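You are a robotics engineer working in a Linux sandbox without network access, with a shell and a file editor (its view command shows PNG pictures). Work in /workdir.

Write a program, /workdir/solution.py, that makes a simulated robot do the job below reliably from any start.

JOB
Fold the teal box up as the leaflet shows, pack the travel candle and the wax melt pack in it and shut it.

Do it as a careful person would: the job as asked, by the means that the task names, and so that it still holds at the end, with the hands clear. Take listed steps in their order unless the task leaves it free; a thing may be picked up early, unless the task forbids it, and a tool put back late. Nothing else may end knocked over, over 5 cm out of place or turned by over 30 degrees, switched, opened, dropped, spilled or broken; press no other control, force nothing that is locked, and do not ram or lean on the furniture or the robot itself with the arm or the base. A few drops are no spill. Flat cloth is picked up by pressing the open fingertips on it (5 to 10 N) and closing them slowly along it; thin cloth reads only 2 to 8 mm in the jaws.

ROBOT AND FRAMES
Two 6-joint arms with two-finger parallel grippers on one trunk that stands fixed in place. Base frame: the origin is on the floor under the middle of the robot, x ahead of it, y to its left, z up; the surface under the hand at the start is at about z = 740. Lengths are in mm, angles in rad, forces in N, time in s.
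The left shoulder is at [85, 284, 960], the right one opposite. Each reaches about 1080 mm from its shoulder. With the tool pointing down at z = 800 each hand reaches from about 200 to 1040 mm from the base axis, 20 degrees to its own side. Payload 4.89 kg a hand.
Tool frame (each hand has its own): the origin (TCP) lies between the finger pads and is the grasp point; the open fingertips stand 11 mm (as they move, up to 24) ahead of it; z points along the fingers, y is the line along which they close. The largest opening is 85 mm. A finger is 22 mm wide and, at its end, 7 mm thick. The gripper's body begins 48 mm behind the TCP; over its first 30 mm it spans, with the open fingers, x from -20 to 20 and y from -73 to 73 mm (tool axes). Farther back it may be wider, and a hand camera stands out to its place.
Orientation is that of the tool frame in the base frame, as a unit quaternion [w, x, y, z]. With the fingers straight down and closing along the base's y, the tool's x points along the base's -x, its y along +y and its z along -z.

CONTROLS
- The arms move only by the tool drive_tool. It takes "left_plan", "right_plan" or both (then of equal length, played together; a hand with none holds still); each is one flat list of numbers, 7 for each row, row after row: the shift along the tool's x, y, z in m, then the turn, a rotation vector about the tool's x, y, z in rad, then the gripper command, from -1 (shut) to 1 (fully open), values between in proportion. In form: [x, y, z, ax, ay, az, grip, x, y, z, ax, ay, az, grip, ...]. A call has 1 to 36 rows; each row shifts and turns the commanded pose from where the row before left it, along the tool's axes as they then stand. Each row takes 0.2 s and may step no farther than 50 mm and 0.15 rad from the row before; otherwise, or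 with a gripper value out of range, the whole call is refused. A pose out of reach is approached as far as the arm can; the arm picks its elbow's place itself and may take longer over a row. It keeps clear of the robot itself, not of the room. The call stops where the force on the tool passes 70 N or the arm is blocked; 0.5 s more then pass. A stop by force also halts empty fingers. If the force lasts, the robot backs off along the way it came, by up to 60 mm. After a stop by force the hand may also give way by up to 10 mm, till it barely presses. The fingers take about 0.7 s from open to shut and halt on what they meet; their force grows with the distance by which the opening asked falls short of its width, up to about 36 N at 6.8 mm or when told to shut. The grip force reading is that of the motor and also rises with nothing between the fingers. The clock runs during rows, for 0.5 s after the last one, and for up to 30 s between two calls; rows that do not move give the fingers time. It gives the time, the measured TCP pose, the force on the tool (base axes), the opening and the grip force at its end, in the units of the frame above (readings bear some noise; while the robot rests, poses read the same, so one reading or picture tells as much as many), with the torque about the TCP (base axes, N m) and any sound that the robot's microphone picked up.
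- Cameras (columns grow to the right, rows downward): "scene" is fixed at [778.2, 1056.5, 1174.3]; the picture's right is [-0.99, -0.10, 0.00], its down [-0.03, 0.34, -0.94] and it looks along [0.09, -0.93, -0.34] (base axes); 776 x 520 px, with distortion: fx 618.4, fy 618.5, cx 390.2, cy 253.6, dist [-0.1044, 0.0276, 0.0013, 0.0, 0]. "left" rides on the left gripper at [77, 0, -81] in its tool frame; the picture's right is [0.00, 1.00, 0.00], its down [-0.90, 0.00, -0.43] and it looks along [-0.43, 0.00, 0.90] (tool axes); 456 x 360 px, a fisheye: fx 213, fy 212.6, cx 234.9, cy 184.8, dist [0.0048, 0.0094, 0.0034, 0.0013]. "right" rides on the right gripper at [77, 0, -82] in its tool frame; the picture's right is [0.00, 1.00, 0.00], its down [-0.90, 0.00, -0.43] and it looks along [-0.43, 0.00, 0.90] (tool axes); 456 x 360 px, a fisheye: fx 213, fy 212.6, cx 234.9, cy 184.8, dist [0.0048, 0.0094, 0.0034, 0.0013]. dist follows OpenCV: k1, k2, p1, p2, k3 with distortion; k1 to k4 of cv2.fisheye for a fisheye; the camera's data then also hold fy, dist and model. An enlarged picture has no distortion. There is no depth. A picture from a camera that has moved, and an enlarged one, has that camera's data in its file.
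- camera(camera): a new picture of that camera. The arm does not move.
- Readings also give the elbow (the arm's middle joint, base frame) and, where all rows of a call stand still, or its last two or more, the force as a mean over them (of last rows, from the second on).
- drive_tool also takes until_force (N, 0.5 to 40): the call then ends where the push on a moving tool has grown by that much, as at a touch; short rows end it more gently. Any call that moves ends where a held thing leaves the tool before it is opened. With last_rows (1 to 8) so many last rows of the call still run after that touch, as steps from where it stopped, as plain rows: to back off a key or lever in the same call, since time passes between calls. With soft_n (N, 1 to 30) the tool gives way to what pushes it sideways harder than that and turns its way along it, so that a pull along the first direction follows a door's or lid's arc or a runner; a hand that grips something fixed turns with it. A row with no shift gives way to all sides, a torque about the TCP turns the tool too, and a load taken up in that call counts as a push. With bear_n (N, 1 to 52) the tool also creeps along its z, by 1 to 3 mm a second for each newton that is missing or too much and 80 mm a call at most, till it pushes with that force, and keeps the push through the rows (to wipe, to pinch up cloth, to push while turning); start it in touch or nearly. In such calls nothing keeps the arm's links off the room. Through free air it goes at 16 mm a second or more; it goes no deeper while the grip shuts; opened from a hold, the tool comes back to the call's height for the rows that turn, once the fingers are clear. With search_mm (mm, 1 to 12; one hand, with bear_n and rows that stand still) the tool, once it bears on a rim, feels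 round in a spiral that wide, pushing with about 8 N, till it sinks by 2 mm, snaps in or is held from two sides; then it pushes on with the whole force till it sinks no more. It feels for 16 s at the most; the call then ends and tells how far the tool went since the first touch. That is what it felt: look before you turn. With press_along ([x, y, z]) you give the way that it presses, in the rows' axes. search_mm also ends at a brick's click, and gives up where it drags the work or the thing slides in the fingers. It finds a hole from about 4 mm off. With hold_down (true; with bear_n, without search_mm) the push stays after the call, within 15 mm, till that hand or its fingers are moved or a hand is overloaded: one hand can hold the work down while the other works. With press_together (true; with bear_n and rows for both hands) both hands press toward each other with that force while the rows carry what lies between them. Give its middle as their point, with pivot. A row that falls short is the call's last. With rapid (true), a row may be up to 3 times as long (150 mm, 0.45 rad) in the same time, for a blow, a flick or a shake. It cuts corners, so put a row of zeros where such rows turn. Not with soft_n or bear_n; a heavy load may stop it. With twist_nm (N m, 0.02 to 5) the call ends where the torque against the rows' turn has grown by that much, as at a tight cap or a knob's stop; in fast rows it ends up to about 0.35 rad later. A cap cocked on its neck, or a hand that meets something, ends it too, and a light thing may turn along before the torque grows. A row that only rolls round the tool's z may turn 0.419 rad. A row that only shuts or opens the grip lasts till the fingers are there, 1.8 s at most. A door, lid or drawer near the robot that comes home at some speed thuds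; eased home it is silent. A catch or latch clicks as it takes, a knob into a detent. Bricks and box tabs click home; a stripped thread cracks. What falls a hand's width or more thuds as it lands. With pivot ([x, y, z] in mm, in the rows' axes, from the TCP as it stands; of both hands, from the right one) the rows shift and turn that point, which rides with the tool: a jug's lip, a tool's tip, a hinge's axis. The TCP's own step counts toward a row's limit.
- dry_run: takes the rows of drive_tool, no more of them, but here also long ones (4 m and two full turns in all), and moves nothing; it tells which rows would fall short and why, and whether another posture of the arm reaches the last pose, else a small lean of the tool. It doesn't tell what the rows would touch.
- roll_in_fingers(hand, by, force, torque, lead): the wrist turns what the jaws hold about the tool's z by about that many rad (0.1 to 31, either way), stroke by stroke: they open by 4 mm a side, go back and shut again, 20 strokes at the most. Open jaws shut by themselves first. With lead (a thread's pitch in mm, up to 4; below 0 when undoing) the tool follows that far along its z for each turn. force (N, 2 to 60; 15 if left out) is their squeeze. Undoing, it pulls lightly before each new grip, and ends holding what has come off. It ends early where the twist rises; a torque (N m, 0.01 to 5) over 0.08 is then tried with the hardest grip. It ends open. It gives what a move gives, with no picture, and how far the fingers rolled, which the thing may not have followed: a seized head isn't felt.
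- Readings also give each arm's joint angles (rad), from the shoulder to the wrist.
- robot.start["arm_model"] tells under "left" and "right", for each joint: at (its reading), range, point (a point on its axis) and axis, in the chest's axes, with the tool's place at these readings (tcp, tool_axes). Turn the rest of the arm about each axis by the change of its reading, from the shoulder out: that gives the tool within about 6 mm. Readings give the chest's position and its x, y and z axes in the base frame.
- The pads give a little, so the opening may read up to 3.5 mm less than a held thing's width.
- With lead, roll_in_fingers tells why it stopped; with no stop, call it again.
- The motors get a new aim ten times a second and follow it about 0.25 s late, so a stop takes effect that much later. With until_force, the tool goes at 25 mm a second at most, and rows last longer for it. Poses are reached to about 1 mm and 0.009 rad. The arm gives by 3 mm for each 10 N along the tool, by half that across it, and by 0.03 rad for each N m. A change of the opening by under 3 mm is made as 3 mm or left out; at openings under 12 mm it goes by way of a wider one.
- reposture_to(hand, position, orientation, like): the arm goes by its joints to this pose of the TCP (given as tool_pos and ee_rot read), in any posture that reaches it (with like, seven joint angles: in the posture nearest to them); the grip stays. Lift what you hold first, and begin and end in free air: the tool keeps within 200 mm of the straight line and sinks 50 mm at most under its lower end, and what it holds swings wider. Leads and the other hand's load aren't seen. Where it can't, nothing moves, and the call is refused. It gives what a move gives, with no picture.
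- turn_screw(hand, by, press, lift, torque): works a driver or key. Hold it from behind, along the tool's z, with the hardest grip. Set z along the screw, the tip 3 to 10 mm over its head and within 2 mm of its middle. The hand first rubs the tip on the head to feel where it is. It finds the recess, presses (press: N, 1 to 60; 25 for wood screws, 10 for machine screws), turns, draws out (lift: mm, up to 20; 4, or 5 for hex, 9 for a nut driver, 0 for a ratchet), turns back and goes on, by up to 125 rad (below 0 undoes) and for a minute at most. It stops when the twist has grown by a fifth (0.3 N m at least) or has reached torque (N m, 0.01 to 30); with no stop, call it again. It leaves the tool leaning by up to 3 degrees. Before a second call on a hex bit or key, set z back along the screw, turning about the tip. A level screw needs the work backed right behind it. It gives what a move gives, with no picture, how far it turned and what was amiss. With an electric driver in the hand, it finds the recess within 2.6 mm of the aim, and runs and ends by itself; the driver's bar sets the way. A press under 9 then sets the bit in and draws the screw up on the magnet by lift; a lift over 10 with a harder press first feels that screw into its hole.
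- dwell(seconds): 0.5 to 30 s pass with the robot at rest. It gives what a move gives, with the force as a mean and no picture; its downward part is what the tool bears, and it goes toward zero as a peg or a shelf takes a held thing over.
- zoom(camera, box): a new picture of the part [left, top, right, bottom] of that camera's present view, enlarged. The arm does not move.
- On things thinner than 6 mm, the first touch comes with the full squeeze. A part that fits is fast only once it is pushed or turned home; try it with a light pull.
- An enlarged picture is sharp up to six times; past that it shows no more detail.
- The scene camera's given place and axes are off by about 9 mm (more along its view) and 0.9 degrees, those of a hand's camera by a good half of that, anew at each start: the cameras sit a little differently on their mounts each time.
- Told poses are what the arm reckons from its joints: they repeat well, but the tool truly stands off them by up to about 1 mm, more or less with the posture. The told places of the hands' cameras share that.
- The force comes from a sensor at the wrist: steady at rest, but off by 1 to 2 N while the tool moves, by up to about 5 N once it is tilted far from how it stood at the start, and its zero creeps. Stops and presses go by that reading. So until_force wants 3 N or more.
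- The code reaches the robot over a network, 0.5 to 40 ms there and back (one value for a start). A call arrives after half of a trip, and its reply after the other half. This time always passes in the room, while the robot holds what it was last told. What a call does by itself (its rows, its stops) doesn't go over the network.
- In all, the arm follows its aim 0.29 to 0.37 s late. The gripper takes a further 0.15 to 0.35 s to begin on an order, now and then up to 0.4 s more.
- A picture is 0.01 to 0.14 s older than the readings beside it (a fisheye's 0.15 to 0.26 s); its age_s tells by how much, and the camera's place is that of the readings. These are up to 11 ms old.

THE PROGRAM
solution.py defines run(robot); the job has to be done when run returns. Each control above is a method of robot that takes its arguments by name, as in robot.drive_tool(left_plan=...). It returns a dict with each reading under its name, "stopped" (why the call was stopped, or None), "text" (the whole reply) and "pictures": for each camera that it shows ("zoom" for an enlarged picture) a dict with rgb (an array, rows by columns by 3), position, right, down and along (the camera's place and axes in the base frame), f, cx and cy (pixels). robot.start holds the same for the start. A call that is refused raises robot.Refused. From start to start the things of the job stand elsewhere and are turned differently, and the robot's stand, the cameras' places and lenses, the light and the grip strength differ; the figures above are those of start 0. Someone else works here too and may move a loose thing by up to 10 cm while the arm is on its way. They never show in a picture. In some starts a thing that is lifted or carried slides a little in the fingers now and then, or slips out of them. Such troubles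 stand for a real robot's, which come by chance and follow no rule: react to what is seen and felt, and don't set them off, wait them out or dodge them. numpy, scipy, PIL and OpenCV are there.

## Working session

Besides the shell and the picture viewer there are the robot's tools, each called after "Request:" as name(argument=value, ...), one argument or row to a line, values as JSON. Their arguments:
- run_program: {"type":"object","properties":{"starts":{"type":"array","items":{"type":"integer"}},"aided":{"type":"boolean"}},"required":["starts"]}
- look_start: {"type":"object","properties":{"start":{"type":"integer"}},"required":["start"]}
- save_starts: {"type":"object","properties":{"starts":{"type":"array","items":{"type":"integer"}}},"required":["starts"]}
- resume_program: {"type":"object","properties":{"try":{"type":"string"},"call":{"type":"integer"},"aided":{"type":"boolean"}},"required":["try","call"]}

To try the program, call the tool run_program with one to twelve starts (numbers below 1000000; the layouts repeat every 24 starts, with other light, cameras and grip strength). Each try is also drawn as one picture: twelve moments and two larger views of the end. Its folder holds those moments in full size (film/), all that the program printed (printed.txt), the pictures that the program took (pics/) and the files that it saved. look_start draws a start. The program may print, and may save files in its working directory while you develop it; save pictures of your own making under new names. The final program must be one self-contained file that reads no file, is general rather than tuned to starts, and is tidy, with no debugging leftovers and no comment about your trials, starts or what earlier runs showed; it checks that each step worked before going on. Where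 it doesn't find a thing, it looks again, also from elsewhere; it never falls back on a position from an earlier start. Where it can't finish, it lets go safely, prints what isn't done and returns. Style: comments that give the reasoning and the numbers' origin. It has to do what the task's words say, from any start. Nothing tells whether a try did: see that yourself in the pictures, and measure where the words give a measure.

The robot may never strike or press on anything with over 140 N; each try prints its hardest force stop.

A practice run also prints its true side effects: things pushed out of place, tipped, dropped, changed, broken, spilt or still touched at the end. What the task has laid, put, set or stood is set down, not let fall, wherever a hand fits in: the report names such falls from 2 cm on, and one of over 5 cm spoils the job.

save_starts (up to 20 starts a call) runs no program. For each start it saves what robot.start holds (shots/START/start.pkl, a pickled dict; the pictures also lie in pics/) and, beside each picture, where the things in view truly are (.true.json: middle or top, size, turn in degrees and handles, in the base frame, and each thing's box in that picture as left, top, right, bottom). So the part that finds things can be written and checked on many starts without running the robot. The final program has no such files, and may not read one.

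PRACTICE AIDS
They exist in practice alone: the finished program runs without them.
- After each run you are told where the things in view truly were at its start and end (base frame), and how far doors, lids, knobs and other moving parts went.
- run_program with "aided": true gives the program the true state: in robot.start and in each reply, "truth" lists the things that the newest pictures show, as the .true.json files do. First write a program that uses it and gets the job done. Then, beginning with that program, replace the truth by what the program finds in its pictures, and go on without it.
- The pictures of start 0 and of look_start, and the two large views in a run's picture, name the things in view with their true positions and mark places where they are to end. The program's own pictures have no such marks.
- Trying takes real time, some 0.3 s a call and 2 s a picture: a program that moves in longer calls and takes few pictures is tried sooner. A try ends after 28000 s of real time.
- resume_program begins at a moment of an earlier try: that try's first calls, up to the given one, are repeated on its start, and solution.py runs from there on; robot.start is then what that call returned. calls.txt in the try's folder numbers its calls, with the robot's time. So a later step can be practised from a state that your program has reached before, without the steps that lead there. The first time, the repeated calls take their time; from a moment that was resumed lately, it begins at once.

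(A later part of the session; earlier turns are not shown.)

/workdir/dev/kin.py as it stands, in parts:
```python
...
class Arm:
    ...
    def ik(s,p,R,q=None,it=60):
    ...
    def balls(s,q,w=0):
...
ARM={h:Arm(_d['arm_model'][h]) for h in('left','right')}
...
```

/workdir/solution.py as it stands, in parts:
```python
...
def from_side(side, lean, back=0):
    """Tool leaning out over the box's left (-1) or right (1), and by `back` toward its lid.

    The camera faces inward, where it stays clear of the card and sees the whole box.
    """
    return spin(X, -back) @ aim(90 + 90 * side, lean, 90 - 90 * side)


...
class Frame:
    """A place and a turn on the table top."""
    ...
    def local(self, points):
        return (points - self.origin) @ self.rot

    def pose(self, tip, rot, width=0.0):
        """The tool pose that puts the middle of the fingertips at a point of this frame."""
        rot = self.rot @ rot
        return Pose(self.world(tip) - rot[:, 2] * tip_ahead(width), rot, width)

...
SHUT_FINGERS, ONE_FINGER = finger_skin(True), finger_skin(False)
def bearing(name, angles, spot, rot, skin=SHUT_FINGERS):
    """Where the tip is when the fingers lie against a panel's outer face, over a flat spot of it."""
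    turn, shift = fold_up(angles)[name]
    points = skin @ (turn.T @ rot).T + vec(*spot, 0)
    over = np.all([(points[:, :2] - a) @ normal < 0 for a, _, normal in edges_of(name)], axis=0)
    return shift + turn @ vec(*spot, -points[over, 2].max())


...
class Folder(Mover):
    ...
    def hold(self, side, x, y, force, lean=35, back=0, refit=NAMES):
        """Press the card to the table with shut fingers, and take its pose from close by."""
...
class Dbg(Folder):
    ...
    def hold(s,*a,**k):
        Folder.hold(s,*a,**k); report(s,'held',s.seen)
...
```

Request:
resume_program(
  try="041_start4",
  call=37,
  aided=true,
)

```text
start 4: the program ran to its end; ended at 293 s after 126 calls; force stops 1, the hardest at 70 N; side effects: gift post is still touched; gift post inner is still touched; picture: runs/042_start4/film.png
truly, at the start (base frame, mm): teal box middle [694.0, 57.0, 741.0], turned -86.0 degrees; travel candle middle [719.0, 297.0, 754.0], turned 152.0 degrees; teal box inside top [695.0, 57.0, 743.0], turned -86.0 degrees; wax melt pack middle [886.0, -186.0, 751.0], turned -28.0 degrees; teal box right side middle [701.0, -45.0, 741.0], turned to 0.0 degrees (shut 90.0, open 0.0); teal box right front ear middle [614.0, -50.0, 741.0], turned to -0.0 degrees (shut 90.0, open 0.0); teal box left front ear middle [600.0, 153.0, 741.0], turned to -0.0 degrees (shut 90.0, open 0.0); teal box right back ear middle [784.0, -39.0, 741.0], turned to 0.0 degrees (shut 90.0, open 0.0); teal box left side middle [687.0, 159.0, 741.0], turned to 0.0 degrees (shut 90.0, open 0.0); teal box left back ear middle [770.0, 165.0, 741.0], turned to 0.0 degrees (shut 90.0, open 0.0); teal box right lid wing middle [866.0, -23.0, 741.0], turned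 to 0.0 degrees (shut 90.0, open 0.0); teal box front wall middle [609.0, 51.0, 741.0], turned to -0.0 degrees (shut 90.0, open 0.0); teal box wall top middle [585.0, 50.0, 741.0], turned to -0.0 degrees (shut 90.0, open 0.0); teal box inner wall middle [562.0, 48.0, 741.0], turned to 0.0 degrees (shut 90.0, open 0.0); teal box back wall middle [778.0, 63.0, 741.0], turned to -0.0 degrees (shut 90.0, open 0.0); teal box left lid wing middle [854.0, 161.0, 741.0], turned to 0.0 degrees (shut 90.0, open 0.0)
truly, at the end (base frame, mm): teal box middle [483.0, 3.0, 741.0], turned -94.0 degrees; teal box inside top [485.0, 2.0, 743.0], turned -94.0 degrees; teal box wall top middle [422.0, 7.0, 783.0], turned to 87.6 degrees (shut 90.0, open 0.0); teal box inner wall middle [444.0, 6.0, 775.0], turned to 26.1 degrees (shut 90.0, open 0.0); teal box front wall middle [419.0, 7.0, 762.0], turned to 88.1 degrees (shut 90.0, open 0.0); teal box right front ear middle [418.0, -48.0, 761.0], turned to 89.5 degrees (shut 90.0, open 0.0); teal box left side middle [490.0, 83.0, 762.0], turned to 91.8 degrees (shut 90.0, open 0.0); teal box back wall middle [568.0, -4.0, 742.0], turned to 0.0 degrees (shut 90.0, open 0.0); teal box right side middle [477.0, -78.0, 762.0], turned to 91.8 degrees (shut 90.0, open 0.0); teal box left front ear middle [427.0, 62.0, 761.0], turned to 89.5 degrees (shut 90.0, open 0.0); teal box left back ear middle [569.0, 93.0, 762.0], turned to -41.0 degrees (shut 90.0, open 0.0); teal box right back ear middle [555.0, -99.0, 762.0], turned to -39.4 degrees (shut 90.0, open 0.0); teal box lid middle [647.0, -10.0, 742.0], turned to -0.0 degrees (shut 90.0, open 0.0); teal box left lid wing middle [657.0, 82.0, 742.0], turned to 0.0 degrees (shut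 90.0, open 0.0); teal box right lid wing middle [643.0, -102.0, 742.0], turned to -0.0 degrees (shut 90.0, open 0.0); teal box lid flap middle [722.0, -16.0, 742.0], turned to 0.0 degrees (shut 90.0, open 0.0)
truly, parts that move: teal box right side turns from 90 (shut) to 0 (open) degrees: 0 at the start, 0 to 158.8 on the way, 91.8 at the end; teal box right front ear turns from 90 (shut) to 0 (open) degrees: -0 at the start, -72.9 to 94.5 on the way, 89.5 at the end; teal box left front ear turns from 90 (shut) to 0 (open) degrees: -0 at the start, -75.2 to 94.6 on the way, 89.5 at the end; teal box right back ear turns from 90 (shut) to 0 (open) degrees: 0 at the start, -72.9 to 0 on the way, -39.4 at the end; teal box left side turns from 90 (shut) to 0 (open) degrees: 0 at the start, 0 to 159.5 on the way, 91.8 at the end; teal box left back ear turns from 90 (shut) to 0 (open) degrees: 0 at the start, -75.1 to 0 on the way, -41 at the end; teal box right lid wing turns from 90 (shut) to 0 (open) degrees: 0 at the start, 0 to 0 on the way, -0 at the end; teal box front wall turns from 90 (shut) to 0 (open) degrees: -0 at the start, -1.6 to 90.8 on the way, 88.1 at the end
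## 2 raise the sides c37 t64 real0
c41 t68 loc (215,58,-86) sup0.85/428 err(-0.7,2.0,-0.1)
c50 t84 loc (21,3,-90) sup0.78/468 err(-0.4,1.4,0.4)
c63 t97 loc (3,-0,-90) sup0.78/463 err(0.3,1.7,0.3)
c70 t107 held (1,1,-90) sup0.82/160 err(-1.4,-0.3,0.1)
c78 t131 loc (2,2,-90) sup0.88/675 err(-0.7,0.5,-0.1) RS92[88] RF-39 RB-39
c85 t140 held (4,-3,-90) sup0.84/152 err(3.7,1.6,0.4) RS92[88] RF-39 RB-39
c93 t164 loc (4,0,-90) sup0.93/673 err(-0.2,0.7,0.1) LS93[91] RS92[89] LF-41 RF-39 LB-41[-44] RB-39
## 3 turn in the front ears c93 t164 real510
c100 t172 held (5,-3,-89) sup0.88/144 err(2.7,2.5,0.5) LS93 RS92[88] LF-41 RF-39 LB-41[-46] RB-39
c108 t194 loc (25,0,-107) sup0.90/642 err(-0.4,0.6,-0.6) LS95 RS92[87] LF94 RF-39 LB-41[-45] RB-39
c124 t213 loc (4,2,-92) sup0.88/321 err(-0.6,1.8,0.4) LS95[92] RS92[89] LF94 RF-39 LB-41[-44] RB-39[-42]
c129 t224 held (4,3,-92) sup0.93/153 err(-2.2,1.8,-0.1) LS95[92] RS92 LF94 RF-39 LB-41[-44] RB-39[-43]
c137 t245 loc (23,2,-76) sup0.85/628 err(-1.2,1.2,0.3) LS95[92] RS95[91] LF94[90] RF94 LB-41[-44] RB-39
## 4 roll the front wall over c137 t245 real946
c153 t264 loc (3,1,-89) sup0.80/322 err(-1.8,2.0,0.0) LS95[92] RS95 LF94 RF94 LB-41[-45] RB-39
c158 t274 held (5,1,-89) sup0.90/97 err(-2.4,2.6,0.2) LS95[92] RS95 LF94 RF94[90] LB-41[-45] RB-39[-44]
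   c163 STOP stopped in row 14 (left hand): the force on the tool passed its limit at 70 N (the readings are from after the stop); the commanded pose is now the me
FAILED Trouble('an arm was stopped: stopped in row 14 (left hand): the force on the tool passed its limit at 70 N (the readings are from after the stop); the commanded pose is now the measured one')
  File "solution.py", line 1292, in run
    (getattr(job,step.__name__) if step.__name__!='<lambda>' else lambda:step(job))()
    ~~~~~~~~~~~~~~~~~~~~~~~~~~~~~~~~~~~~~~~~~~~~~~~~~~~~~~~~~~~~~~~~~~~~~~~~~~~~~~~^^
  File "solution.py", line 1053, in lock_front
    arms.go(hand, *[rolling(angle) for angle in range(20, 141, 10)], step=8)
    ~~~~~~~^^^^^^^^^^^^^^^^^^^^^^^^^^^^^^^^^^^^^^^^^^^^^^^^^^^^^^^^^^^^^^^^^
  File "solution.py", line 577, in go
    return self.move({hand: path}, **options)
           ~~~~~~~~~^^^^^^^^^^^^^^^^^^^^^^^^^
  File "solution.py", line 568, in move
    raise Trouble("an arm was stopped: " + why)

c163 t293 end (5,1,-89) err(1.4,2.7,5.2) LS92 RS92 LF90[93] RF90 LB-41[-45] RB-39[-44] FW88[51] WT88[0] IW26[0]
```

```bash
cd /workdir; cat dev/steps.py | head -150; ls runs/042_start4/film
```

```text
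LR={1:'R',-1:'L'}
def hand(B,s): return 'right' if s*B.R[1,0]<0 else 'left'
def angs(g):
    T=truth(g.last); return {v:T['teal box '+k]['now'] for k,v in SH.items() if 'teal box '+k in T}
def go(g,h,*t,**kw): return g.move(**{h:list(t)},**kw)
def mark(g,tag): print('## call',g.n,tag)
def lift(g,h,dz=70):
    g.shift(h,[0,0,dz]); g.sync(h)
def look(g,cam):
    g.robot.camera(camera=cam)
def std(s,out=30,fwd=0):
    """camera inward, wrist leaning to the hand's own side, and toward box +y"""
    return Rx(-fwd)@aim(90+90*s,out,90-90*s)
def steer(g,B,G,pl,pr,n=8):
    W=Frame(0,0,0); P={'left':pl,'right':pr}; R={'left':aim(180,10,90),'right':aim(180,10,-90)}
    T=lambda F,z,dy=0:{h:W.tip([*F.pt([*P[h],0])[:2],z],Rz(dy)@R[h]) for h in P}
    g.move(**T(B,70)); g.move(**T(B,12))
    z={}
    for h in P:
        g.sync(h); g.shift(h,[0,0,-15],until_force=5,step=4); g.shift(h,[0,0,2]); z[h]=g.cmd[h][0][2]-2
    c=(V(*pl,0)+V(*pr,0))/2; c0,c1=B.pt(c),G.pt(c); path={h:[] for h in P}
    for t in np.linspace(0,1,9):
        yaw=B.yaw+t*(G.yaw-B.yaw); o=c0+t*(c1-c0)-Rz(yaw)@c
        for h,v in T(Frame(o[0],o[1],yaw),0,t*(G.yaw-B.yaw)).items(): path[h].append((V(*v[0][:2],z[h]-1.5),v[1],0.))
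    g.move(**{h:p[0] for h,p in path.items()},hold=1); rep(g,'pressed',B)
    g.move(**path,step=10,turn=0.06); rep(g,'moved',G)
    g.move(**{h:(g.cmd[h][0]+V(0,0,80),)+g.cmd[h][1:] for h in P}); g.sync('left'); g.sync('right')
def hold(g,B,s,x,y,n=25,lean=35,fwd=0,z=3):
    h=hand(B,s); R=std(s,lean,fwd)
    go(g,h,B.tip([x,y,z+72],R),B.tip([x,y,z+19],R)); g.sync(h)
    g.shift(h,[0,0,-18],until_force=5,step=4); g.press(h,n)
def away(g,B,s,y=-10):
    h=hand(B,s); p=B.inv(g.tip(h)); R=B.R.T@g.cmd[h][1]
    go(g,h,B.tip([p[0],p[1],max(p[2],85)],R,g.cmd[h][2]),B.tip([s*150,y,95],std(s,35))); g.sync(h)
def sweep(g,B,h,name,A,uv,Rf,a0,a1,n=None):
    out=[]
    for a in np.linspace(a0,a1,n or max(2,int(abs(a1-a0)/8)+1)):
        R=Rf(a) if callable(Rf) else Rf
        out.append(B.tip(bearing(name,{**A,name:a},uv(a) if callable(uv) else uv,R),R))
    return out
def off(B,t,d): return (t[0]+B.R@np.asarray(d,float),)+t[1:]
def side(g,B,s,to=172):
    h=hand(B,s); R=std(s,45); name=LR[s]+'S'; S=lambda a,b:sweep(g,B,h,name,{},lambda a:(s*np.interp(a,[0,70],[124,114]),np.interp(a,[60,120],[-45,5])),R,a,b)
    p=S(-4,0)[0]
    go(g,h,off(B,p,[s*30,0,90]),off(B,p,[s*30,0,0]),p); g.sync(h)
    for a,b in((-4,135),(135,148),(148,160),(160,to)):
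        go(g,h,*S(a,b),step=8 if a<100 else 2); rep(g,f'side {b}',B,[h])
    g.wait(5); rep(g,'held',B,[h]); look(g,hand(B,-s))
    P=S(to,75); go(g,h,*P,off(B,P[-1],[s*10,0,35]),step=15); rep(g,'side free',B,[h])
def ear(g,B,s,e,to=122):
    h=hand(B,s); A=angs(g); name=LR[s]+('F' if e<0 else 'B'); R=lambda a:std(s,np.interp(a,[90,150],[20,5]),e*np.interp(a,[90,150],[25,5]))
    S=lambda a,b:sweep(g,B,h,name,A,(s*100,e*98),R,a,b)
    a0=A[name]-14; p=S(a0,0)[0]
    go(g,h,off(B,p,[s*10,0,70]),off(B,p,[s*10,0,0]),p); g.sync(h)
    for a,b in((a0,to),):
        go(g,h,*S(a,b),step=8); rep(g,f'ear {b}',B,[h])
    g.wait(3); rep(g,'held',B,[h])
    P=S(to,50); go(g,h,*P,off(B,P[-1],[0,0,50]),step=15); rep(g,'ear free',B,[h])

def front(g,B,s=1):
    h=hand(B,s); R=std(s,45,-15); S=lambda a,b:sweep(g,B,h,'FW',{},lambda a:(s*np.interp(a,[0,60],[82,70]),-96),R,a,b)
    p=S(-5,0)[0]
    go(g,h,off(B,p,[s*40,-15,90]),off(B,p,[s*40,-15,0]),p); g.sync(h)
    for a,b in((-5,30),(30,60),(60,92)):
        go(g,h,*S(a,b),step=8); rep(g,f'front {b}',B,[h])
    g.wait(3); rep(g,'held',B,[h])
def chainpose(B,fw,a,x=35,v=-132,w=0.,out=25,s=1):
    Rp,t=place('IW',{'FW':fw,'WT':a/2,'IW':a/2})
    return B.tip(t+Rp@V(s*x,v,1.5),std(s,out,fw+a-90),w)
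def crease(g,B,h='right'):
    R=std(1,25); C=lambda *a,**k:chainpose(B,*a,**k)
    go(g,h,off(B,g.cmd[h],[0,-45,-10]),off(B,g.cmd[h],[35,-45,-5]),B.tip([110,-120,110],R,85),B.tip([35,-100,110],R,85),B.tip([35,-100,50],R,85))
    go(g,h,B.tip([35,-75,62],R,85),C(88,0,w=40),step=10); go(g,h,C(88,0),hold=4); rep(g,'pinched',B,[h]); print(g.last[h+'_grip_width'])
    go(g,h,*[C(88-60*t,104*t) for t in np.linspace(0,1,9)],step=8); rep(g,'creased',B,[h]); g.wait(3); look(g,'left')
    go(g,h,*[C(28+56*t,104-52*t) for t in np.linspace(0,1,9)],step=8); rep(g,'upright',B,[h]); g.wait(2); look(g,'left')
    go(g,h,*[C(84-30*t,52+5*t) for t in np.linspace(0,1,4)],step=8); go(g,h,C(54,57,w=35),hold=2); go(g,h,C(54,57,v=-180,w=35)); rep(g,'let go',B,[h])

def turn(g,B,G,s=-1):
    h=hand(B,s); R=std(s,0); p=[0,-60.6,18]
    go(g,h,B.tip([0,-60.6,90],R,35),B.tip(p,R,35)); g.sync(h); go(g,h,B.tip(p,R,0),hold=3); g.sync(h); rep(g,'pinched',B,[h])
    c=V(0,60,0); P=[]
    for t in np.linspace(0,1,19):
        yaw=B.yaw+t*(G.yaw-B.yaw); o=B.pt(c)+t*(G.pt(c)-B.pt(c))-Rz(yaw)@c
        P.append(Frame(o[0],o[1],yaw).tip(p,R,0))
    go(g,h,*P); rep(g,'turned',G,[h]); go(g,h,G.tip(p,R,35),hold=3); go(g,h,G.tip([0,-60.6,110],R,35))
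    go(g,h,G.tip([-s*60,0,130],Rz(-90*s)@R),G.tip([-s*150,60,110],std(-s,35)))
def wing(g,B,s,to=168):
    h=hand(B,s); R=std(s,45); name=LR[s]+'W'; S=lambda a,b:sweep(g,B,h,name,{},lambda a:(s*np.interp(a,[0,70],[111.5,103]),np.interp(a,[60,120],[192,172])),R,a,b)
    p=S(-4,0)[0]
    go(g,h,off(B,p,[s*30,0,90]),off(B,p,[s*30,0,0]),p); g.sync(h)
    go(g,h,*S(-4,to),step=8); g.wait(4); rep(g,'held',B,[h])
    P=S(to,80); go(g,h,*P,off(B,P[-1],[s*10,0,35]),step=15); rep(g,'wing free',B,[h])
def flap(g,B,s,to=105):
    h=hand(B,s); S=lambda a,b:sweep(g,B,h,'FL',{},lambda a:(s*np.interp(a,[0,50],[62,54]),249),lambda a:std(s,45,15),a,b)
    p=S(-6,0)[0]
    go(g,h,off(B,p,[s*40,20,90]),off(B,p,[s*40,20,0]),p); g.sync(h)
    for a,b in((-6,45),(45,to)):
        go(g,h,*S(a,b),step=8); rep(g,f'flap {b}',B,[h])
    g.wait(3); rep(g,'held',B,[h])
    P=S(to,40); go(g,h,*P,off(B,P[-1],[s*30,10,35]),step=15); rep(g,'flap free',B,[h])
def lidpose(B,s,bw,lid,uv,R,gap=0.): return B.tip(bearing('LID',{'BW':bw,'LID':lid},uv,R,gap),R)
def raise_back(g,B,s,to=92):
    h=hand(B,s); R=std(s,45,10)
    L=lambda a:lidpose(B,s,a,0,(s*np.interp(a,[0,70],[79,60]),195),R)
    p=L(-3)
    go(g,h,off(B,p,[s*50,0,90]),off(B,p,[s*50,0,0]),p); g.sync(h)
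    for a,b in((-3,30),(30,60),(60,to)):
        go(g,h,*[L(t) for t in np.linspace(a,b,6)],step=15); rep(g,f'back {b}',B,[h])
    g.wait(3); rep(g,'held',B,[h]); look(g,hand(B,-s))
    P=[L(t) for t in np.linspace(to,40,6)]; go(g,h,*P,off(B,P[-1],[s*60,10,0]),step=15); rep(g,'back free',B,[h])

def carry(g,h,B,G,R,c=(0,0,0)):
    p=[0,-60.6,18]; c=V(*c); P=[]
    go(g,h,B.tip([0,-60.6,90],R,35),B.tip(p,R,35)); g.sync(h); go(g,h,B.tip(p,R,0),hold=3); g.sync(h); rep(g,'pinched',B,[h])
    for t in np.linspace(0,1,13):
        yaw=B.yaw+t*(G.yaw-B.yaw); o=B.pt(c)+t*(G.pt(c)-B.pt(c))-Rz(yaw)@c
        P.append(Frame(o[0],o[1],yaw).tip(p,R,0))
    go(g,h,*P); rep(g,'turned',G,[h]); go(g,h,G.tip(p,R,35),hold=3); go(g,h,G.tip([0,-60.6,120],R,35))
def pack(g,B,h,name,width,cam0,cam1,xy,z):
    W=Frame(0,0,0); c={'travel candle':(817,123),'wax melt pack':(739,-315)}[name]; w=width+20
    go(g,h,W.tip([c[0],c[1],130],aim(cam0),w)); g.sync(h); go(g,h,W.tip([c[0],c[1],z],aim(cam0),width+20)); f0=g.force(h)
    t=g.cmd[h]; go(g,h,(t[0],t[1],width-6),hold=4); print('width',g.last[h+'_grip_width'])
    g.shift(h,[0,0,110]); g.wait(1); print('weight',g.force(h)-f0); zz=t[0][2]
    p=B.pt([*xy,0]); go(g,h,(V(p[0],p[1],zz+110),aim(cam1),width-6),(V(p[0],p[1],zz+8),aim(cam1),width-6)); g.sync(h)
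    g.shift(h,[0,0,-10],until_force=5,step=3); g.shift(h,[0,0,1]); g.shift(h,[0,0,0],w=width+8,hold=3); g.shift(h,[0,0,120])
def closer(B,gam,w=55.,zr=36.,push=0.):
    """open jaws: rear tip on the back wall, front tip on the lid that stands gam over shut"""
    u=V(0,-np.cos(rad(gam)),np.sin(rad(gam))); o=V(0,64,42.8)+1.5*V(0,u[2],-u[1]); r=V(0,65.5-push,zr)
    b=(o-r)@u; f=o+u*(-b+np.sqrt(b*b-(o-r)@(o-r)+w*w))
    return (f+r)/2,np.degrees(np.arctan2(f[2]-r[2],r[1]-f[1])),np.linalg.norm(f-o)
def shut(g,B,P='left',S='right',w=55.):
    cam=180 if P=='left' else 0
    RP=lambda be:aim(cam,be,90); RS=lambda le:aim(90,le,-90)
    def Sp(y,z,le=30,ws=30): return B.tip(V(0,y,z)-11*V(0,np.cos(rad(le)),np.sin(rad(le))),RS(le),ws)
    def Pc(gam,push=0.): p,be,_=closer(B,gam,w,push=push); return B.tip(p,RP(be),w)
    _,be,a=closer(B,45,w); half=w/2*V(0,np.cos(rad(be)),-np.sin(rad(be)))
    def Pl(gam):
        u=V(0,-np.cos(rad(gam)),np.sin(rad(gam))); n=V(0,u[2],-u[1])
        return B.tip(V(0,64,42.8)+a*u+n*(1.5+max(0,7*np.sin(rad(gam-be))))+half,RP(be),w)
    p0=B.tip(V(0,215,78)+half,RP(be),w)
    g.move(**{S:[Sp(-110,120,40),Sp(-80,36,40),Sp(-66,36,40)],P:[off(B,p0,[0,20,110]),off(B,p0,[0,20,0]),p0]}); rep(g,'ready',B); look(g,S)
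    go(g,P,Pl(90),step=12); rep(g,'upright',B)
    for q in(75,60,45): go(g,P,Pl(q+7),Pl(q),step=6); rep(g,f'lid {q}',B)
    go(g,P,Pc(38,1),Pc(30,1),step=5); rep(g,'lid 30',B); look(g,S); mark(g,'half')
    def Fl(gam,phi,r=24):
        Rp,t=place('FL',{'BW':90,'LID':90-gam,'FL':phi}); q=t+Rp@V(0,223.2+r,0); return q[1],q[2]
    f0=angs(g).get('FL',45)-10; y,z=Fl(30,f0)
    go(g,S,Sp(-110,45,40),Sp(-110,z+10),Sp(y,z+10),Sp(y,z),step=15); rep(g,'at flap',B)
    for a0,a1 in((f0,75),(75,105)):
        go(g,S,*[Sp(*Fl(30,t)) for t in np.linspace(a0,a1,5)],step=5); rep(g,f'tuck {a1}',B)
00_0s.png
01_26s.png
02_44s.png
03_64s.png
04_88s.png
05_107s.png
06_131s.png
07_157s.png
08_187s.png
09_220s.png
10_262s.png
11_293s.png
```

View /workdir/runs/042_start4/film.png

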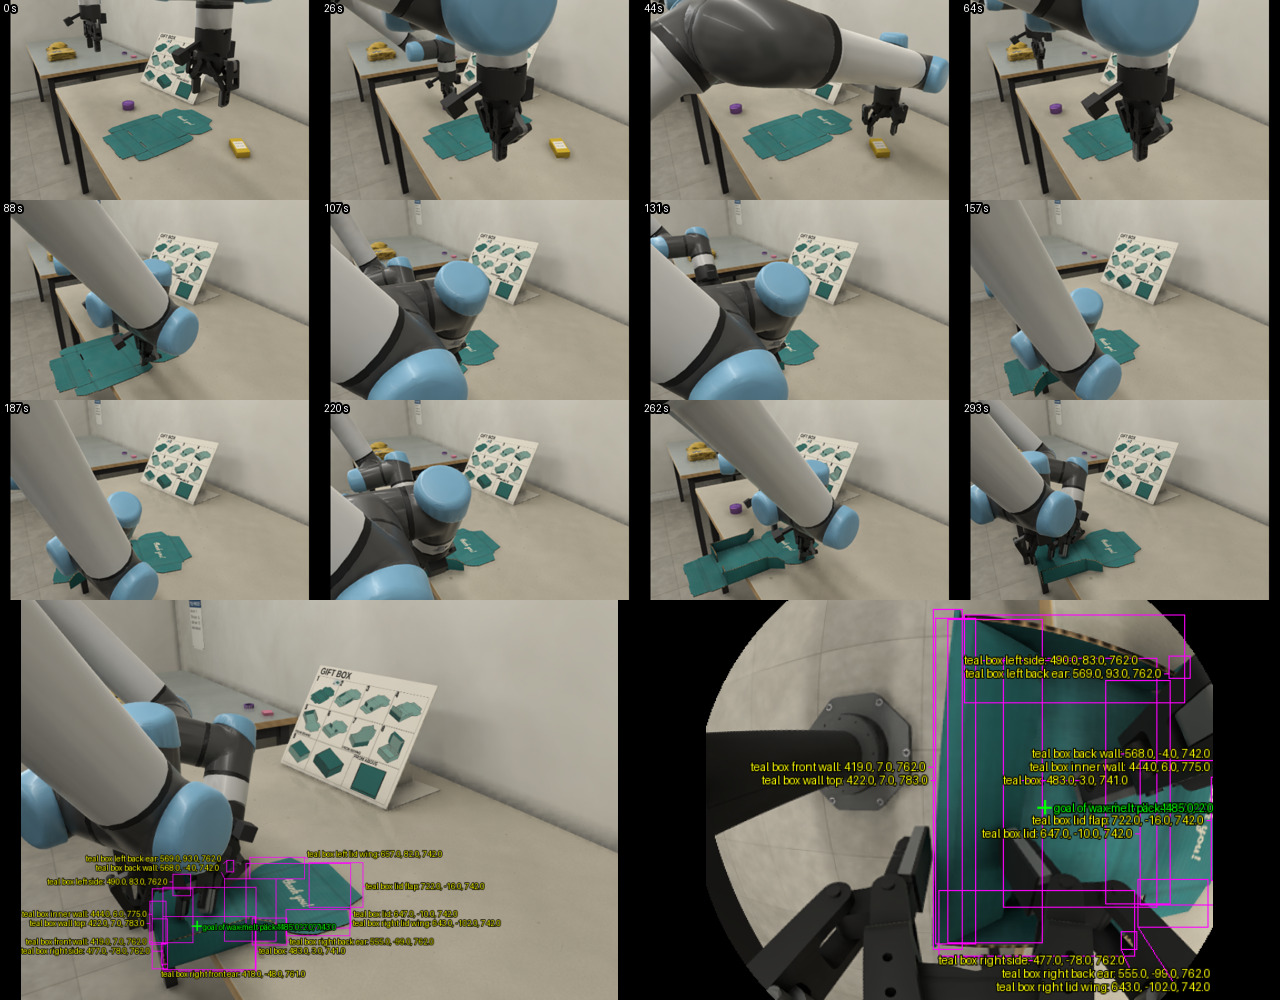

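```bash
cd /workdir; sed -n 150,200p dev/steps.py; for f in e11 e12 e13; do echo "--- $f"; cat dev/$f.py; done; cat dev/kin.py; tail -5 runs/042_start4/calls.txt; grep -n "hold(\|ear(\|front(" runs/038*/solution.py runs/035_start4/solution.py | tail -30
```

```text
        go(g,S,*[Sp(*Fl(30,t)) for t in np.linspace(a0,a1,5)],step=5); rep(g,f'tuck {a1}',B)
    look(g,S)
    for gam,(y,z) in((24,Fl(24,106)),(18,(-50,55)),(15,(-51,52.5)),(11,(-52.5,52.5))):
        g.move(**{P:Pc(gam),S:Sp(y,z)},step=3); rep(g,f'in {gam}',B)
    look(g,S); go(g,S,Sp(-80,58),step=5); rep(g,'tucker off',B)
    for gam in(5,0,-2): go(g,P,Pc(gam),step=3); rep(g,f'in {gam}',B)
    g.wait(3); look(g,S); g.move(**{P:[off(B,Pc(0),[0,8,8]),off(B,Pc(0),[0,60,120])],S:Sp(-140,140)},step=8); rep(g,'free',B)
    for i in range(3): g.wait(20); rep(g,'later',B,[])
    look(g,S); snap(g,B.pt([0,0,30]))
def lock(g,B,h='right'):
    W=45; pts=finger_points(1,W)
    def P(a,fw=90):
        R=std(1,10,np.interp(a,[20,120],[-15,0])); wt=min(a*.6,85)
        return B.tip(bearing('IW',{'FW':fw,'WT':wt,'IW':a-wt},(20,-143),R,pts=pts*[1,1,1]-[0,W/2,0])-R[:,1]*W/2,R,W)
    go(g,h,off(B,g.cmd[h],[0,-45,-10]),off(B,P(0),[40,-60,-45]),off(B,P(0),[0,-50,-30]),P(0),step=15); rep(g,'up',B,[h])
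    for a in (60,100,130,150):
        go(g,h,P(a-20),P(a-10),P(a),step=8); rep(g,f'roll {a}',B,[h])
    R=std(1,10)
    for yi,z,w in ((-43,12,24),(-48,14,19),(-52,16,15),(-56,18,5)):
        go(g,h,B.tip([20,yi-max(w,9)/2,z],R,w),step=2,hold=3); rep(g,f'w {w} {g.last[h+"_grip_width"]}',B,[h])
    go(g,h,B.tip([20,-60.6,12],R,5),step=2,hold=3); rep(g,f'down {g.last[h+"_grip_width"]}',B,[h])
    go(g,h,B.tip([20,-60.6,14],R,30),step=3,hold=6)
    go(g,h,B.tip([20,-60.6,90],R,40)); rep(g,'free',B,[h]); look(g,'left')
--- e11
def run(robot):
    g=Rig(robot); g.quiet=2; B=Frame(643,-30,0)
    shut(g,B)
--- e12
def run(robot):
    g=Rig(robot); B=boxframe(g.last); edge={694:471,720:481,777:577,716:524}[int(round(B.o[0]))]; G=Frame(edge,0,-90)
    for i in range(2):
        B=boxframe(g.last); steer(g,B,G,(-102,85),(102,85))
    B=boxframe(g.last); mark(g,'placed')
    for s in(1,-1):
        away(g,B,s); hold(g,B,-s,-s*10,25); side(g,B,s); away(g,B,s)
        ear(g,B,s,-1,160); look(g,hand(B,-s)); away(g,B,s); away(g,B,-s); B=boxframe(g.last); mark(g,'side')
    hold(g,B,-1,-5,12,30,28,28); front(g,B); mark(g,'front'); B=boxframe(g.last); lock(g,B)
--- e13
def run(robot):
    g=Rig(robot); W=Frame(0,0,-90); p0,R0,_=g.cmd['right']
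    g.move(right=Frame(0,0,0).tip([560,-250,120],aim(90,30,-90)),left=Frame(0,0,0).tip([700,350,200],aim(-90,30,90))); p0,R0,_=g.cmd['right']
    for lean,z in((45,-20),(30,-20),(10,30)):
        for fwd in(-15,0,10):
            line=f'lean{lean} fwd{fwd:3d}: '
            for y in(-220,-120,-40,40):
                lo,hi=240,440
                for _ in range(5):
                    x=(lo+hi)/2; p,R,_=W.tip([-y,x,z],std(1,lean,fwd))
                    r=robot.dry_run(right_plan=[float(v) for v in list(R0.T@(p-p0)/1000)+list(R2rv(R0.T@R))+[-1]])
                    bad='short by' in r['text'] or 'body' in r['text']
                    lo,hi=(x,hi) if bad else (lo,x)
                    if bad: msg=r['text']
                    else: good=r
                line+=f' y{y}:{hi:.0f}'
            print(line)
    print(msg[:400]); print({k:v for k,v in good.items()})
import sys; sys.path.insert(0,'/workdir/dev')
from lib import *
class Arm:
    def __init__(s,m,chest=V(0,0,960)):
        k=[0,1,3,4,5,6]
        s.at=np.array(m['at'])[k]; s.rng=np.array(m['range'])[k]; s.pt=np.array(m['point'])[k]+chest
        s.ax=np.array([unit(m['axis'][i]) for i in k]); s.tcp=V(*m['tcp'])+chest
        s.R0=Rot.from_matrix(np.array(m['tool_axes']).T).as_matrix()
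    def fk(s,q):
        R=np.eye(3);t=np.zeros(3);P=[];A=[]
        for i in range(6):
            P.append(R@s.pt[i]+t);A.append(R@s.ax[i])
            Ri=rv2R(s.ax[i]*(q[i]-s.at[i])); t=R@(s.pt[i]-Ri@s.pt[i])+t; R=R@Ri
        return R@s.tcp+t,R@s.R0,np.array(P),np.array(A)
    def ik(s,p,R,q=None,it=60):
        q=(s.at if q is None else q).copy()
        for _ in range(it):
            p0,R0,P,A=s.fk(q); e=np.r_[(p-p0)/300,R2rv(R@R0.T)]
            if np.abs(e).max()<5e-4: return q,True
            J=np.vstack([np.cross(A,p0-P).T/300,A.T])
            d=J.T@np.linalg.solve(J@J.T+1e-4*np.eye(6),e); d*=min(1,0.3/np.abs(d).max())
            q=np.clip(q+d,s.rng[:,0],s.rng[:,1])
        return q,False
    def balls(s,q,w=0):
        p,R,P,A=s.fk(q); out=[]
        def cap(a,b,r):
            n=max(2,int(np.linalg.norm(b-a)/(r*.5))+1)
            for t in np.linspace(0,1,n): out.append(np.r_[a+(b-a)*t,r])
        cap(P[2],P[3],45); cap(P[3]+unit(P[3]-P[4])*15,P[4]-unit(P[3]-P[4])*-0,45)
        wc=p-R[:,2]*242; cap(P[4]+unit(P[4]-wc)*20,wc,45); cap(wc-R[:,2]*15,p-R[:,2]*105,43)
        T=lambda *v:p+R@V(*v); tip=reach(w)
        for sg in(1,-1):
            cap(T(0,sg*(w/2+3),tip-8),T(0,sg*(w/2+3),tip-37),9)
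            cap(T(0,sg*(w/2+17),tip-50),T(0,sg*48,-72),16)
        cap(T(0,0,-75),T(0,0,-100),32); cap(T(84,0,-94),T(40,0,-120),20); cap(T(-52,0,-95),T(-52,0,-125),22)
        return np.array(out)
def gap(a,b): return (np.linalg.norm(a[:,None,:3]-b[None,:,:3],axis=2)-a[:,None,3]-b[None,:,3]).min()
_d=pickle.load(open('/workdir/shots/0/start.pkl','rb'))
ARM={h:Arm(_d['arm_model'][h]) for h in('left','right')}
def check(L,Rr,q=None):
    o={};b={}
    for h,t in(('left',L),('right',Rr)):
        qq,ok=ARM[h].ik(t[0],t[1],None if q is None else q[h]); o[h]=qq; b[h]=ARM[h].balls(qq,t[2]); o[h+'ok']=ok
    o['gap']=gap(b['left'],b['right']); o['low']=min((b[h][:,2]-b[h][:,3]).min() for h in b)-740
    return o
159 276.7 s drive_tool
160 281.1 s drive_tool
161 284.6 s dwell
162 289.3 s drive_tool
163 292.8 s drive_tool
runs/038_start2/solution.py:166:def hold(g,B,s,x,y,n=25,lean=35,fwd=0,z=3):
runs/038_start2/solution.py:188:def ear(g,B,s,e,to=122):
runs/038_start2/solution.py:198:def front(g,B,s=1):
runs/035_start4/solution.py:166:def hold(g,B,s,x,y,n=25,lean=35,fwd=0,z=3):
runs/035_start4/solution.py:188:def ear(g,B,s,e,to=122):
runs/035_start4/solution.py:198:def front(g,B,s=1):
runs/035_start4/solution.py:317:        away(g,B,s); hold(g,B,-s,-s*10,25); side(g,B,s); away(g,B,s)
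runs/035_start4/solution.py:318:        ear(g,B,s,-1,160); look(g,hand(B,-s)); away(g,B,s); away(g,B,-s); B=boxframe(g.last); mark(g,'side')
runs/035_start4/solution.py:319:    hold(g,B,-1,-5,12,30,28,28); front(g,B); mark(g,'front'); B=boxframe(g.last); lock(g,B)
```

```bash
cd /workdir; cat > dev/t3.py <<'E'
import sys; sys.path.insert(0,'/workdir/dev')
import kin
exec(open('/workdir/dev/off.py').read())
F=Frame(486,1,-89)
def rolling(angle,x=15,lean=10,b0=-15):
    rot, top = from_side(1, lean, np.interp(angle, [20, 120], [b0, 0])), min(0.6 * angle, 85)
    angles = {"front wall": 90, "wall top": top, "inner wall": angle - top}
    return F.pose(bearing("inner wall", angles, (x, -143), rot, ONE_FINGER) - 22.5 * rot[:, 1], rot, 45)
def which(L,R):
    b={}
    for h,t in(('left',L),('right',R)):
        q,ok=kin.ARM[h].ik(t[0],t[1]); b[h]=kin.ARM[h].balls(q,t[2])
    a,c=b['left'],b['right']; d=np.linalg.norm(a[:,None,:3]-c[None,:,:3],axis=2)-a[:,None,3]-c[None,:,3]
    i,j=np.unravel_index(d.argmin(),d.shape); return '%.0f'%d.min(),np.round((a[i,:3]-L[0])@L[1]).tolist(),np.round((c[j,:3]-R[0])@R[1]).tolist()
for hold,x,lean in(((-5,12,28,28),15,10),((-5,12,28,28),20,10),((-20,20,35,28),25,15),((-30,25,35,28),20,15),((-25,30,35,30),15,15)):
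    L=F.pose((hold[0],hold[1],3),from_side(-1,*hold[2:]))
    print(hold,x,lean)
    for a in(0,40,80,100,120,140): print('  ',a,np.round(F.local(rolling(a,x,lean).tip)),which(L,rolling(a,x,lean)))
    print('   astride',which(L,F.pose((x,-59.5,7),from_side(1,lean),45)))
E
python3 dev/t3.py; grep -n "" runs/038_start2/solution.py | tail -22
```

```text
(-5, 12, 28, 28) 15 10
   0 [ 15. -95.  75.] ('79', [0.0, 33.0, -49.0], [0.0, 25.0, 14.0])
   40 [ 15. -68.  72.] ('56', [0.0, 33.0, -49.0], [0.0, 25.0, 14.0])
   80 [ 15. -52.  54.] ('40', [0.0, 17.0, -26.0], [0.0, 25.0, 14.0])
   100 [ 15. -50.  43.] ('37', [0.0, 17.0, -26.0], [0.0, 25.0, 14.0])
   120 [ 15. -52.  32.] ('35', [0.0, 22.0, -34.0], [0.0, 39.0, -28.0])
   140 [ 15. -58.  22.] ('35', [0.0, 17.0, -26.0], [0.0, 39.0, -28.0])
   astride ('33', [0.0, 17.0, -26.0], [0.0, 39.0, -28.0])
(-5, 12, 28, 28) 20 10
   0 [ 20. -95.  75.] ('81', [0.0, 33.0, -49.0], [0.0, 25.0, 14.0])
   40 [ 20. -68.  72.] ('60', [0.0, 27.0, -41.0], [0.0, 25.0, 14.0])
   80 [ 20. -52.  54.] ('44', [0.0, 17.0, -26.0], [0.0, 25.0, 14.0])
   100 [ 20. -50.  43.] ('40', [0.0, 17.0, -26.0], [0.0, 25.0, 14.0])
   120 [ 20. -52.  32.] ('39', [0.0, 22.0, -34.0], [0.0, 39.0, -28.0])
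   140 [ 20. -58.  22.] ('39', [0.0, 17.0, -26.0], [0.0, 39.0, -28.0])
   astride ('37', [0.0, 17.0, -26.0], [0.0, 39.0, -28.0])
(-20, 20, 35, 28) 25 15
   0 [ 25. -96.  75.] ('104', [0.0, 27.0, -41.0], [0.0, 25.0, 14.0])
   40 [ 25. -69.  73.] ('84', [0.0, 22.0, -34.0], [0.0, 25.0, 14.0])
   80 [ 25. -52.  55.] ('68', [0.0, 17.0, -26.0], [0.0, 25.0, 14.0])
   100 [ 25. -49.  44.] ('63', [0.0, 3.0, 16.0], [0.0, 25.0, 14.0])
   120 [ 25. -51.  33.] ('58', [0.0, 3.0, 16.0], [0.0, 25.0, 14.0])
   140 [ 25. -57.  22.] ('58', [0.0, 3.0, 16.0], [0.0, 25.0, 14.0])
   astride ('57', [0.0, 3.0, 16.0], [0.0, 25.0, 14.0])
(-30, 25, 35, 28) 20 15
   0 [ 20. -96.  75.] ('111', [0.0, 27.0, -41.0], [0.0, 25.0, 14.0])
   40 [ 20. -69.  73.] ('91', [0.0, 22.0, -34.0], [0.0, 25.0, 14.0])
   80 [ 20. -52.  55.] ('75', [0.0, 17.0, -26.0], [0.0, 25.0, 14.0])
   100 [ 20. -49.  44.] ('69', [0.0, 3.0, 16.0], [0.0, 25.0, 14.0])
   120 [ 20. -51.  33.] ('64', [0.0, 3.0, 16.0], [0.0, 25.0, 14.0])
   140 [ 20. -57.  22.] ('65', [0.0, 3.0, 16.0], [0.0, 25.0, 14.0])
   astride ('64', [0.0, 3.0, 16.0], [0.0, 25.0, 14.0])
(-25, 30, 35, 30) 15 15
   0 [ 15. -96.  75.] ('110', [0.0, 27.0, -41.0], [0.0, 25.0, 14.0])
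   40 [ 15. -69.  73.] ('89', [0.0, 22.0, -34.0], [0.0, 25.0, 14.0])
   80 [ 15. -52.  55.] ('71', [0.0, 17.0, -26.0], [0.0, 25.0, 14.0])
   100 [ 15. -49.  44.] ('66', [0.0, 3.0, 16.0], [0.0, 25.0, 14.0])
   120 [ 15. -51.  33.] ('61', [0.0, 3.0, 16.0], [0.0, 25.0, 14.0])
   140 [ 15. -57.  22.] ('62', [0.0, 3.0, 16.0], [0.0, 25.0, 14.0])
   astride ('62', [0.0, 3.0, 16.0], [0.0, 25.0, 14.0])
308:    go(g,h,B.tip([20,-60.6,12],R,5),step=2,hold=3); rep(g,f'down {g.last[h+"_grip_width"]}',B,[h])
309:    go(g,h,B.tip([20,-60.6,14],R,30),step=3,hold=6)
310:    go(g,h,B.tip([20,-60.6,90],R,40)); rep(g,'free',B,[h]); look(g,'left')
311:def snd(g): return [g.last[k] for k in g.last if 'sound' in k.lower()]
312:def lock2(g,B,h='right'):
313:    W=45; pts=finger_points(1,W)
314:    def P(a,fw=90):
315:        R=std(1,10,np.interp(a,[20,120],[-15,0])); wt=min(a*.6,85)
316:        return B.tip(bearing('IW',{'FW':fw,'WT':wt,'IW':a-wt},(15,-143),R,pts=pts*[1,1,1]-[0,W/2,0])-R[:,1]*W/2,R,W)
317:    go(g,h,off(B,g.cmd[h],[0,-45,-10]),off(B,P(0),[40,-60,-45]),off(B,P(0),[0,-50,-30]),P(0),step=15); rep(g,'up',B,[h])
318:    go(g,h,*[P(a) for a in range(30,141,10)],step=8); rep(g,'roll',B,[h])
319:    R=std(1,10)
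320:    for y,z,w in ((-55.5,12,45),(-59.5,7,45),(-58,7,28),(-59,9,0),(-61,11,0),(-62,13,0)):
321:        go(g,h,B.tip([15,y,z],R,w),step=2,hold=4 if w else 12); rep(g,f'y {y} w {g.last[h+"_grip_width"]} {g.last[h+"_finger_force"]} {snd(g)}',B)
322:    go(g,h,B.tip([15,-60.6,9],R,30),step=3,hold=6); rep(g,f'open {snd(g)}',B,[h])
323:    go(g,h,B.tip([15,-60.6,70],R,30)); rep(g,'free',B,[h])
324:    go(g,h,B.tip([15,-57,70],R,0),B.tip([15,-57,52],R,0),hold=3); g.sync(h)
325:    g.shift(h,[0,0,-12],until_force=5,step=3); rep(g,f'touch {snd(g)}',B,[h])
326:    for d in (2,2,2): g.shift(h,[0,0,-d],hold=5); rep(g,f'seat {snd(g)}',B,[h])
327:    print(g.last['text']); g.wait(3); g.shift(h,[0,0,40]); g.wait(3); rep(g,'seated',B,[h])
328:def run(robot):
329:    g=Rig(robot); B=boxframe(g.last); g.press('left',42); lock2(g,B)
```

```bash
cd /workdir; cat runs/035_start4/printed.txt | cut -c1-200 | head -60; sed -n 1,200p dev/model.py | grep -n "def rep" -A14
```

```text
pressed t=9 box=[694, 57, 742],-86,0  | L(-101.8,84.3,3.8)F(-0.2,-1.5,3.1) R(101.6,85.4,2.9)F(1.1,-1.1,2.3)
moved t=15 box=[504, 6, 742],-91,0  | L(-102.2,84.7,3.6)F(-1.2,1.3,4.0) R(102.3,85.6,3.3)F(0.6,1.0,4.0)
pressed t=23 box=[504, 5, 742],-91,0  | L(-102.7,85.2,3.7)F(-0.2,-1.6,3.2) R(102.0,84.7,3.2)F(-0.7,-0.4,3.0)
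moved t=26 box=[474, 0, 742],-90,0  | L(-102.2,84.9,3.6)F(-1.5,1.2,2.9) R(102.4,85.4,3.2)F(1.0,1.3,3.0)
## call 18 placed
side 135 t=45 box=[474, 0, 741],-90,0 RS=132 | R(60.7,5.6,27.2)F(2.1,-2.8,2.2)
side 148 t=46 box=[474, 0, 741],-90,0 RS=136 RF=-2 RB=-2 | R(58.8,5.4,25.0)F(4.6,-1.0,5.9)
side 160 t=48 box=[474, 1, 741],-90,0 RS=140 RF=-11 RB=-11 | R(57.3,5.5,23.6)F(8.9,-2.3,11.9)
side 172 t=49 box=[474, 1, 741],-90,0 RS=146 RF=-26 RB=-26 | R(55.4,5.6,21.8)F(11.6,-5.4,19.9)
held t=54 box=[475, 1, 741],-90,0 RS=156 RF=-62 RB=-62 | R(53.3,5.9,19.0)F(7.9,-3.6,15.0)
side free t=58 box=[475, 1, 741],-90,0 RS=90 RF=-30 RB=-30 | R(111.8,-32.1,65.1)F(1.2,-1.0,-0.4)
ear 160 t=68 box=[475, 1, 741],-90,0 RS=86 RF=152 RB=-30 | R(52.4,-32.2,19.7)F(0.3,-1.1,0.1)
held t=72 box=[475, 1, 741],-90,0 RS=86 RF=151 RB=-30 | R(52.4,-32.4,19.6)F(0.1,-1.1,-0.3)
ear free t=76 box=[475, 1, 741],-90,0 RS=85 RF=86 RB=-30 | R(60.6,-93.7,69.2)F(0.6,-0.2,-0.4)
## call 38 side
side 135 t=95 box=[476, 1, 741],-90,0 LS=132 RS=85 RF=86 RB=-30 | L(-61.2,5.4,26.6)F(-3.5,-2.4,1.0)
side 148 t=96 box=[476, 1, 741],-90,0 LS=136 RS=85 LF=-3 RF=86 LB=-3 RB=-30 | L(-59.3,5.6,24.6)F(-7.8,-2.5,6.3)
side 160 t=98 box=[476, 1, 741],-90,0 LS=142 RS=85 LF=-14 RF=86 LB=-14 RB=-30 | L(-57.6,6.0,23.2)F(-11.4,-4.7,12.8)
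side 172 t=99 box=[476, 0, 741],-90,0 LS=147 RS=85 LF=-28 RF=86 LB=-28 RB=-30 | L(-56.1,5.9,21.7)F(-14.4,-4.6,20.4)
held t=105 box=[476, 0, 741],-90,0 LS=158 RS=85 LF=-69 RF=86 LB=-69 RB=-30 | L(-53.9,6.0,18.3)F(-9.8,-3.0,13.3)
side free t=109 box=[477, 0, 741],-90,0 LS=92 RS=85 LF=-36 RF=86 LB=-36 RB=-30 | L(-111.9,-32.5,64.7)F(-2.1,-2.0,-1.5)
ear 160 t=119 box=[477, 1, 741],-90,0 LS=87 RS=85 LF=151 RF=86 LB=-36 RB=-30 FW=-1 | L(-51.4,-31.9,18.5)F(0.4,-1.1,0.6)
held t=122 box=[477, 1, 741],-90,0 LS=87 RS=85 LF=151 RF=86 LB=-36 RB=-30 FW=-1 | L(-51.2,-31.9,18.5)F(0.4,-1.0,0.4)
ear free t=127 box=[477, 1, 741],-90,0 LS=85 RS=85 LF=86 RF=86 LB=-36 RB=-30 FW=-1 | L(-59.4,-93.6,68.9)F(-0.6,-1.3,1.0)
## call 58 side
SHORT ["right hand out of reach, approached as far as the arm can: row 5 (row 5: the arm would meet the robot's body; short by 24.0 mm and 0.0 rad)"]
Traceback (most recent call last):
  File "solution.py", line 319, in run
    hold(g,B,-1,-5,12,30,28,28); front(g,B); mark(g,'front'); B=boxframe(g.last); lock(g,B)
                                 ~~~~~^^^^^
  File "solution.py", line 201, in front
    go(g,h,off(B,p,[s*40,-15,90]),off(B,p,[s*40,-15,0]),p); g.sync(h)
    ~~^^^^^^^^^^^^^^^^^^^^^^^^^^^^^^^^^^^^^^^^^^^^^^^^^^^^
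  File "solution.py", line 143, in go
    def go(g,h,*t,**kw): return g.move(**{h:list(t)},**kw)
                                ~~~~~~^^^^^^^^^^^^^^^^^^^^
  File "solution.py", line 70, in move
    if not ('until_force' in kw and 'as was asked' in (s.last['stopped'] or '')): raise RuntimeError('move failed')
                                                                                  ^^^^^^^^^^^^^^^^^^^^^^^^^^^^^^^^^
RuntimeError: move failed
```

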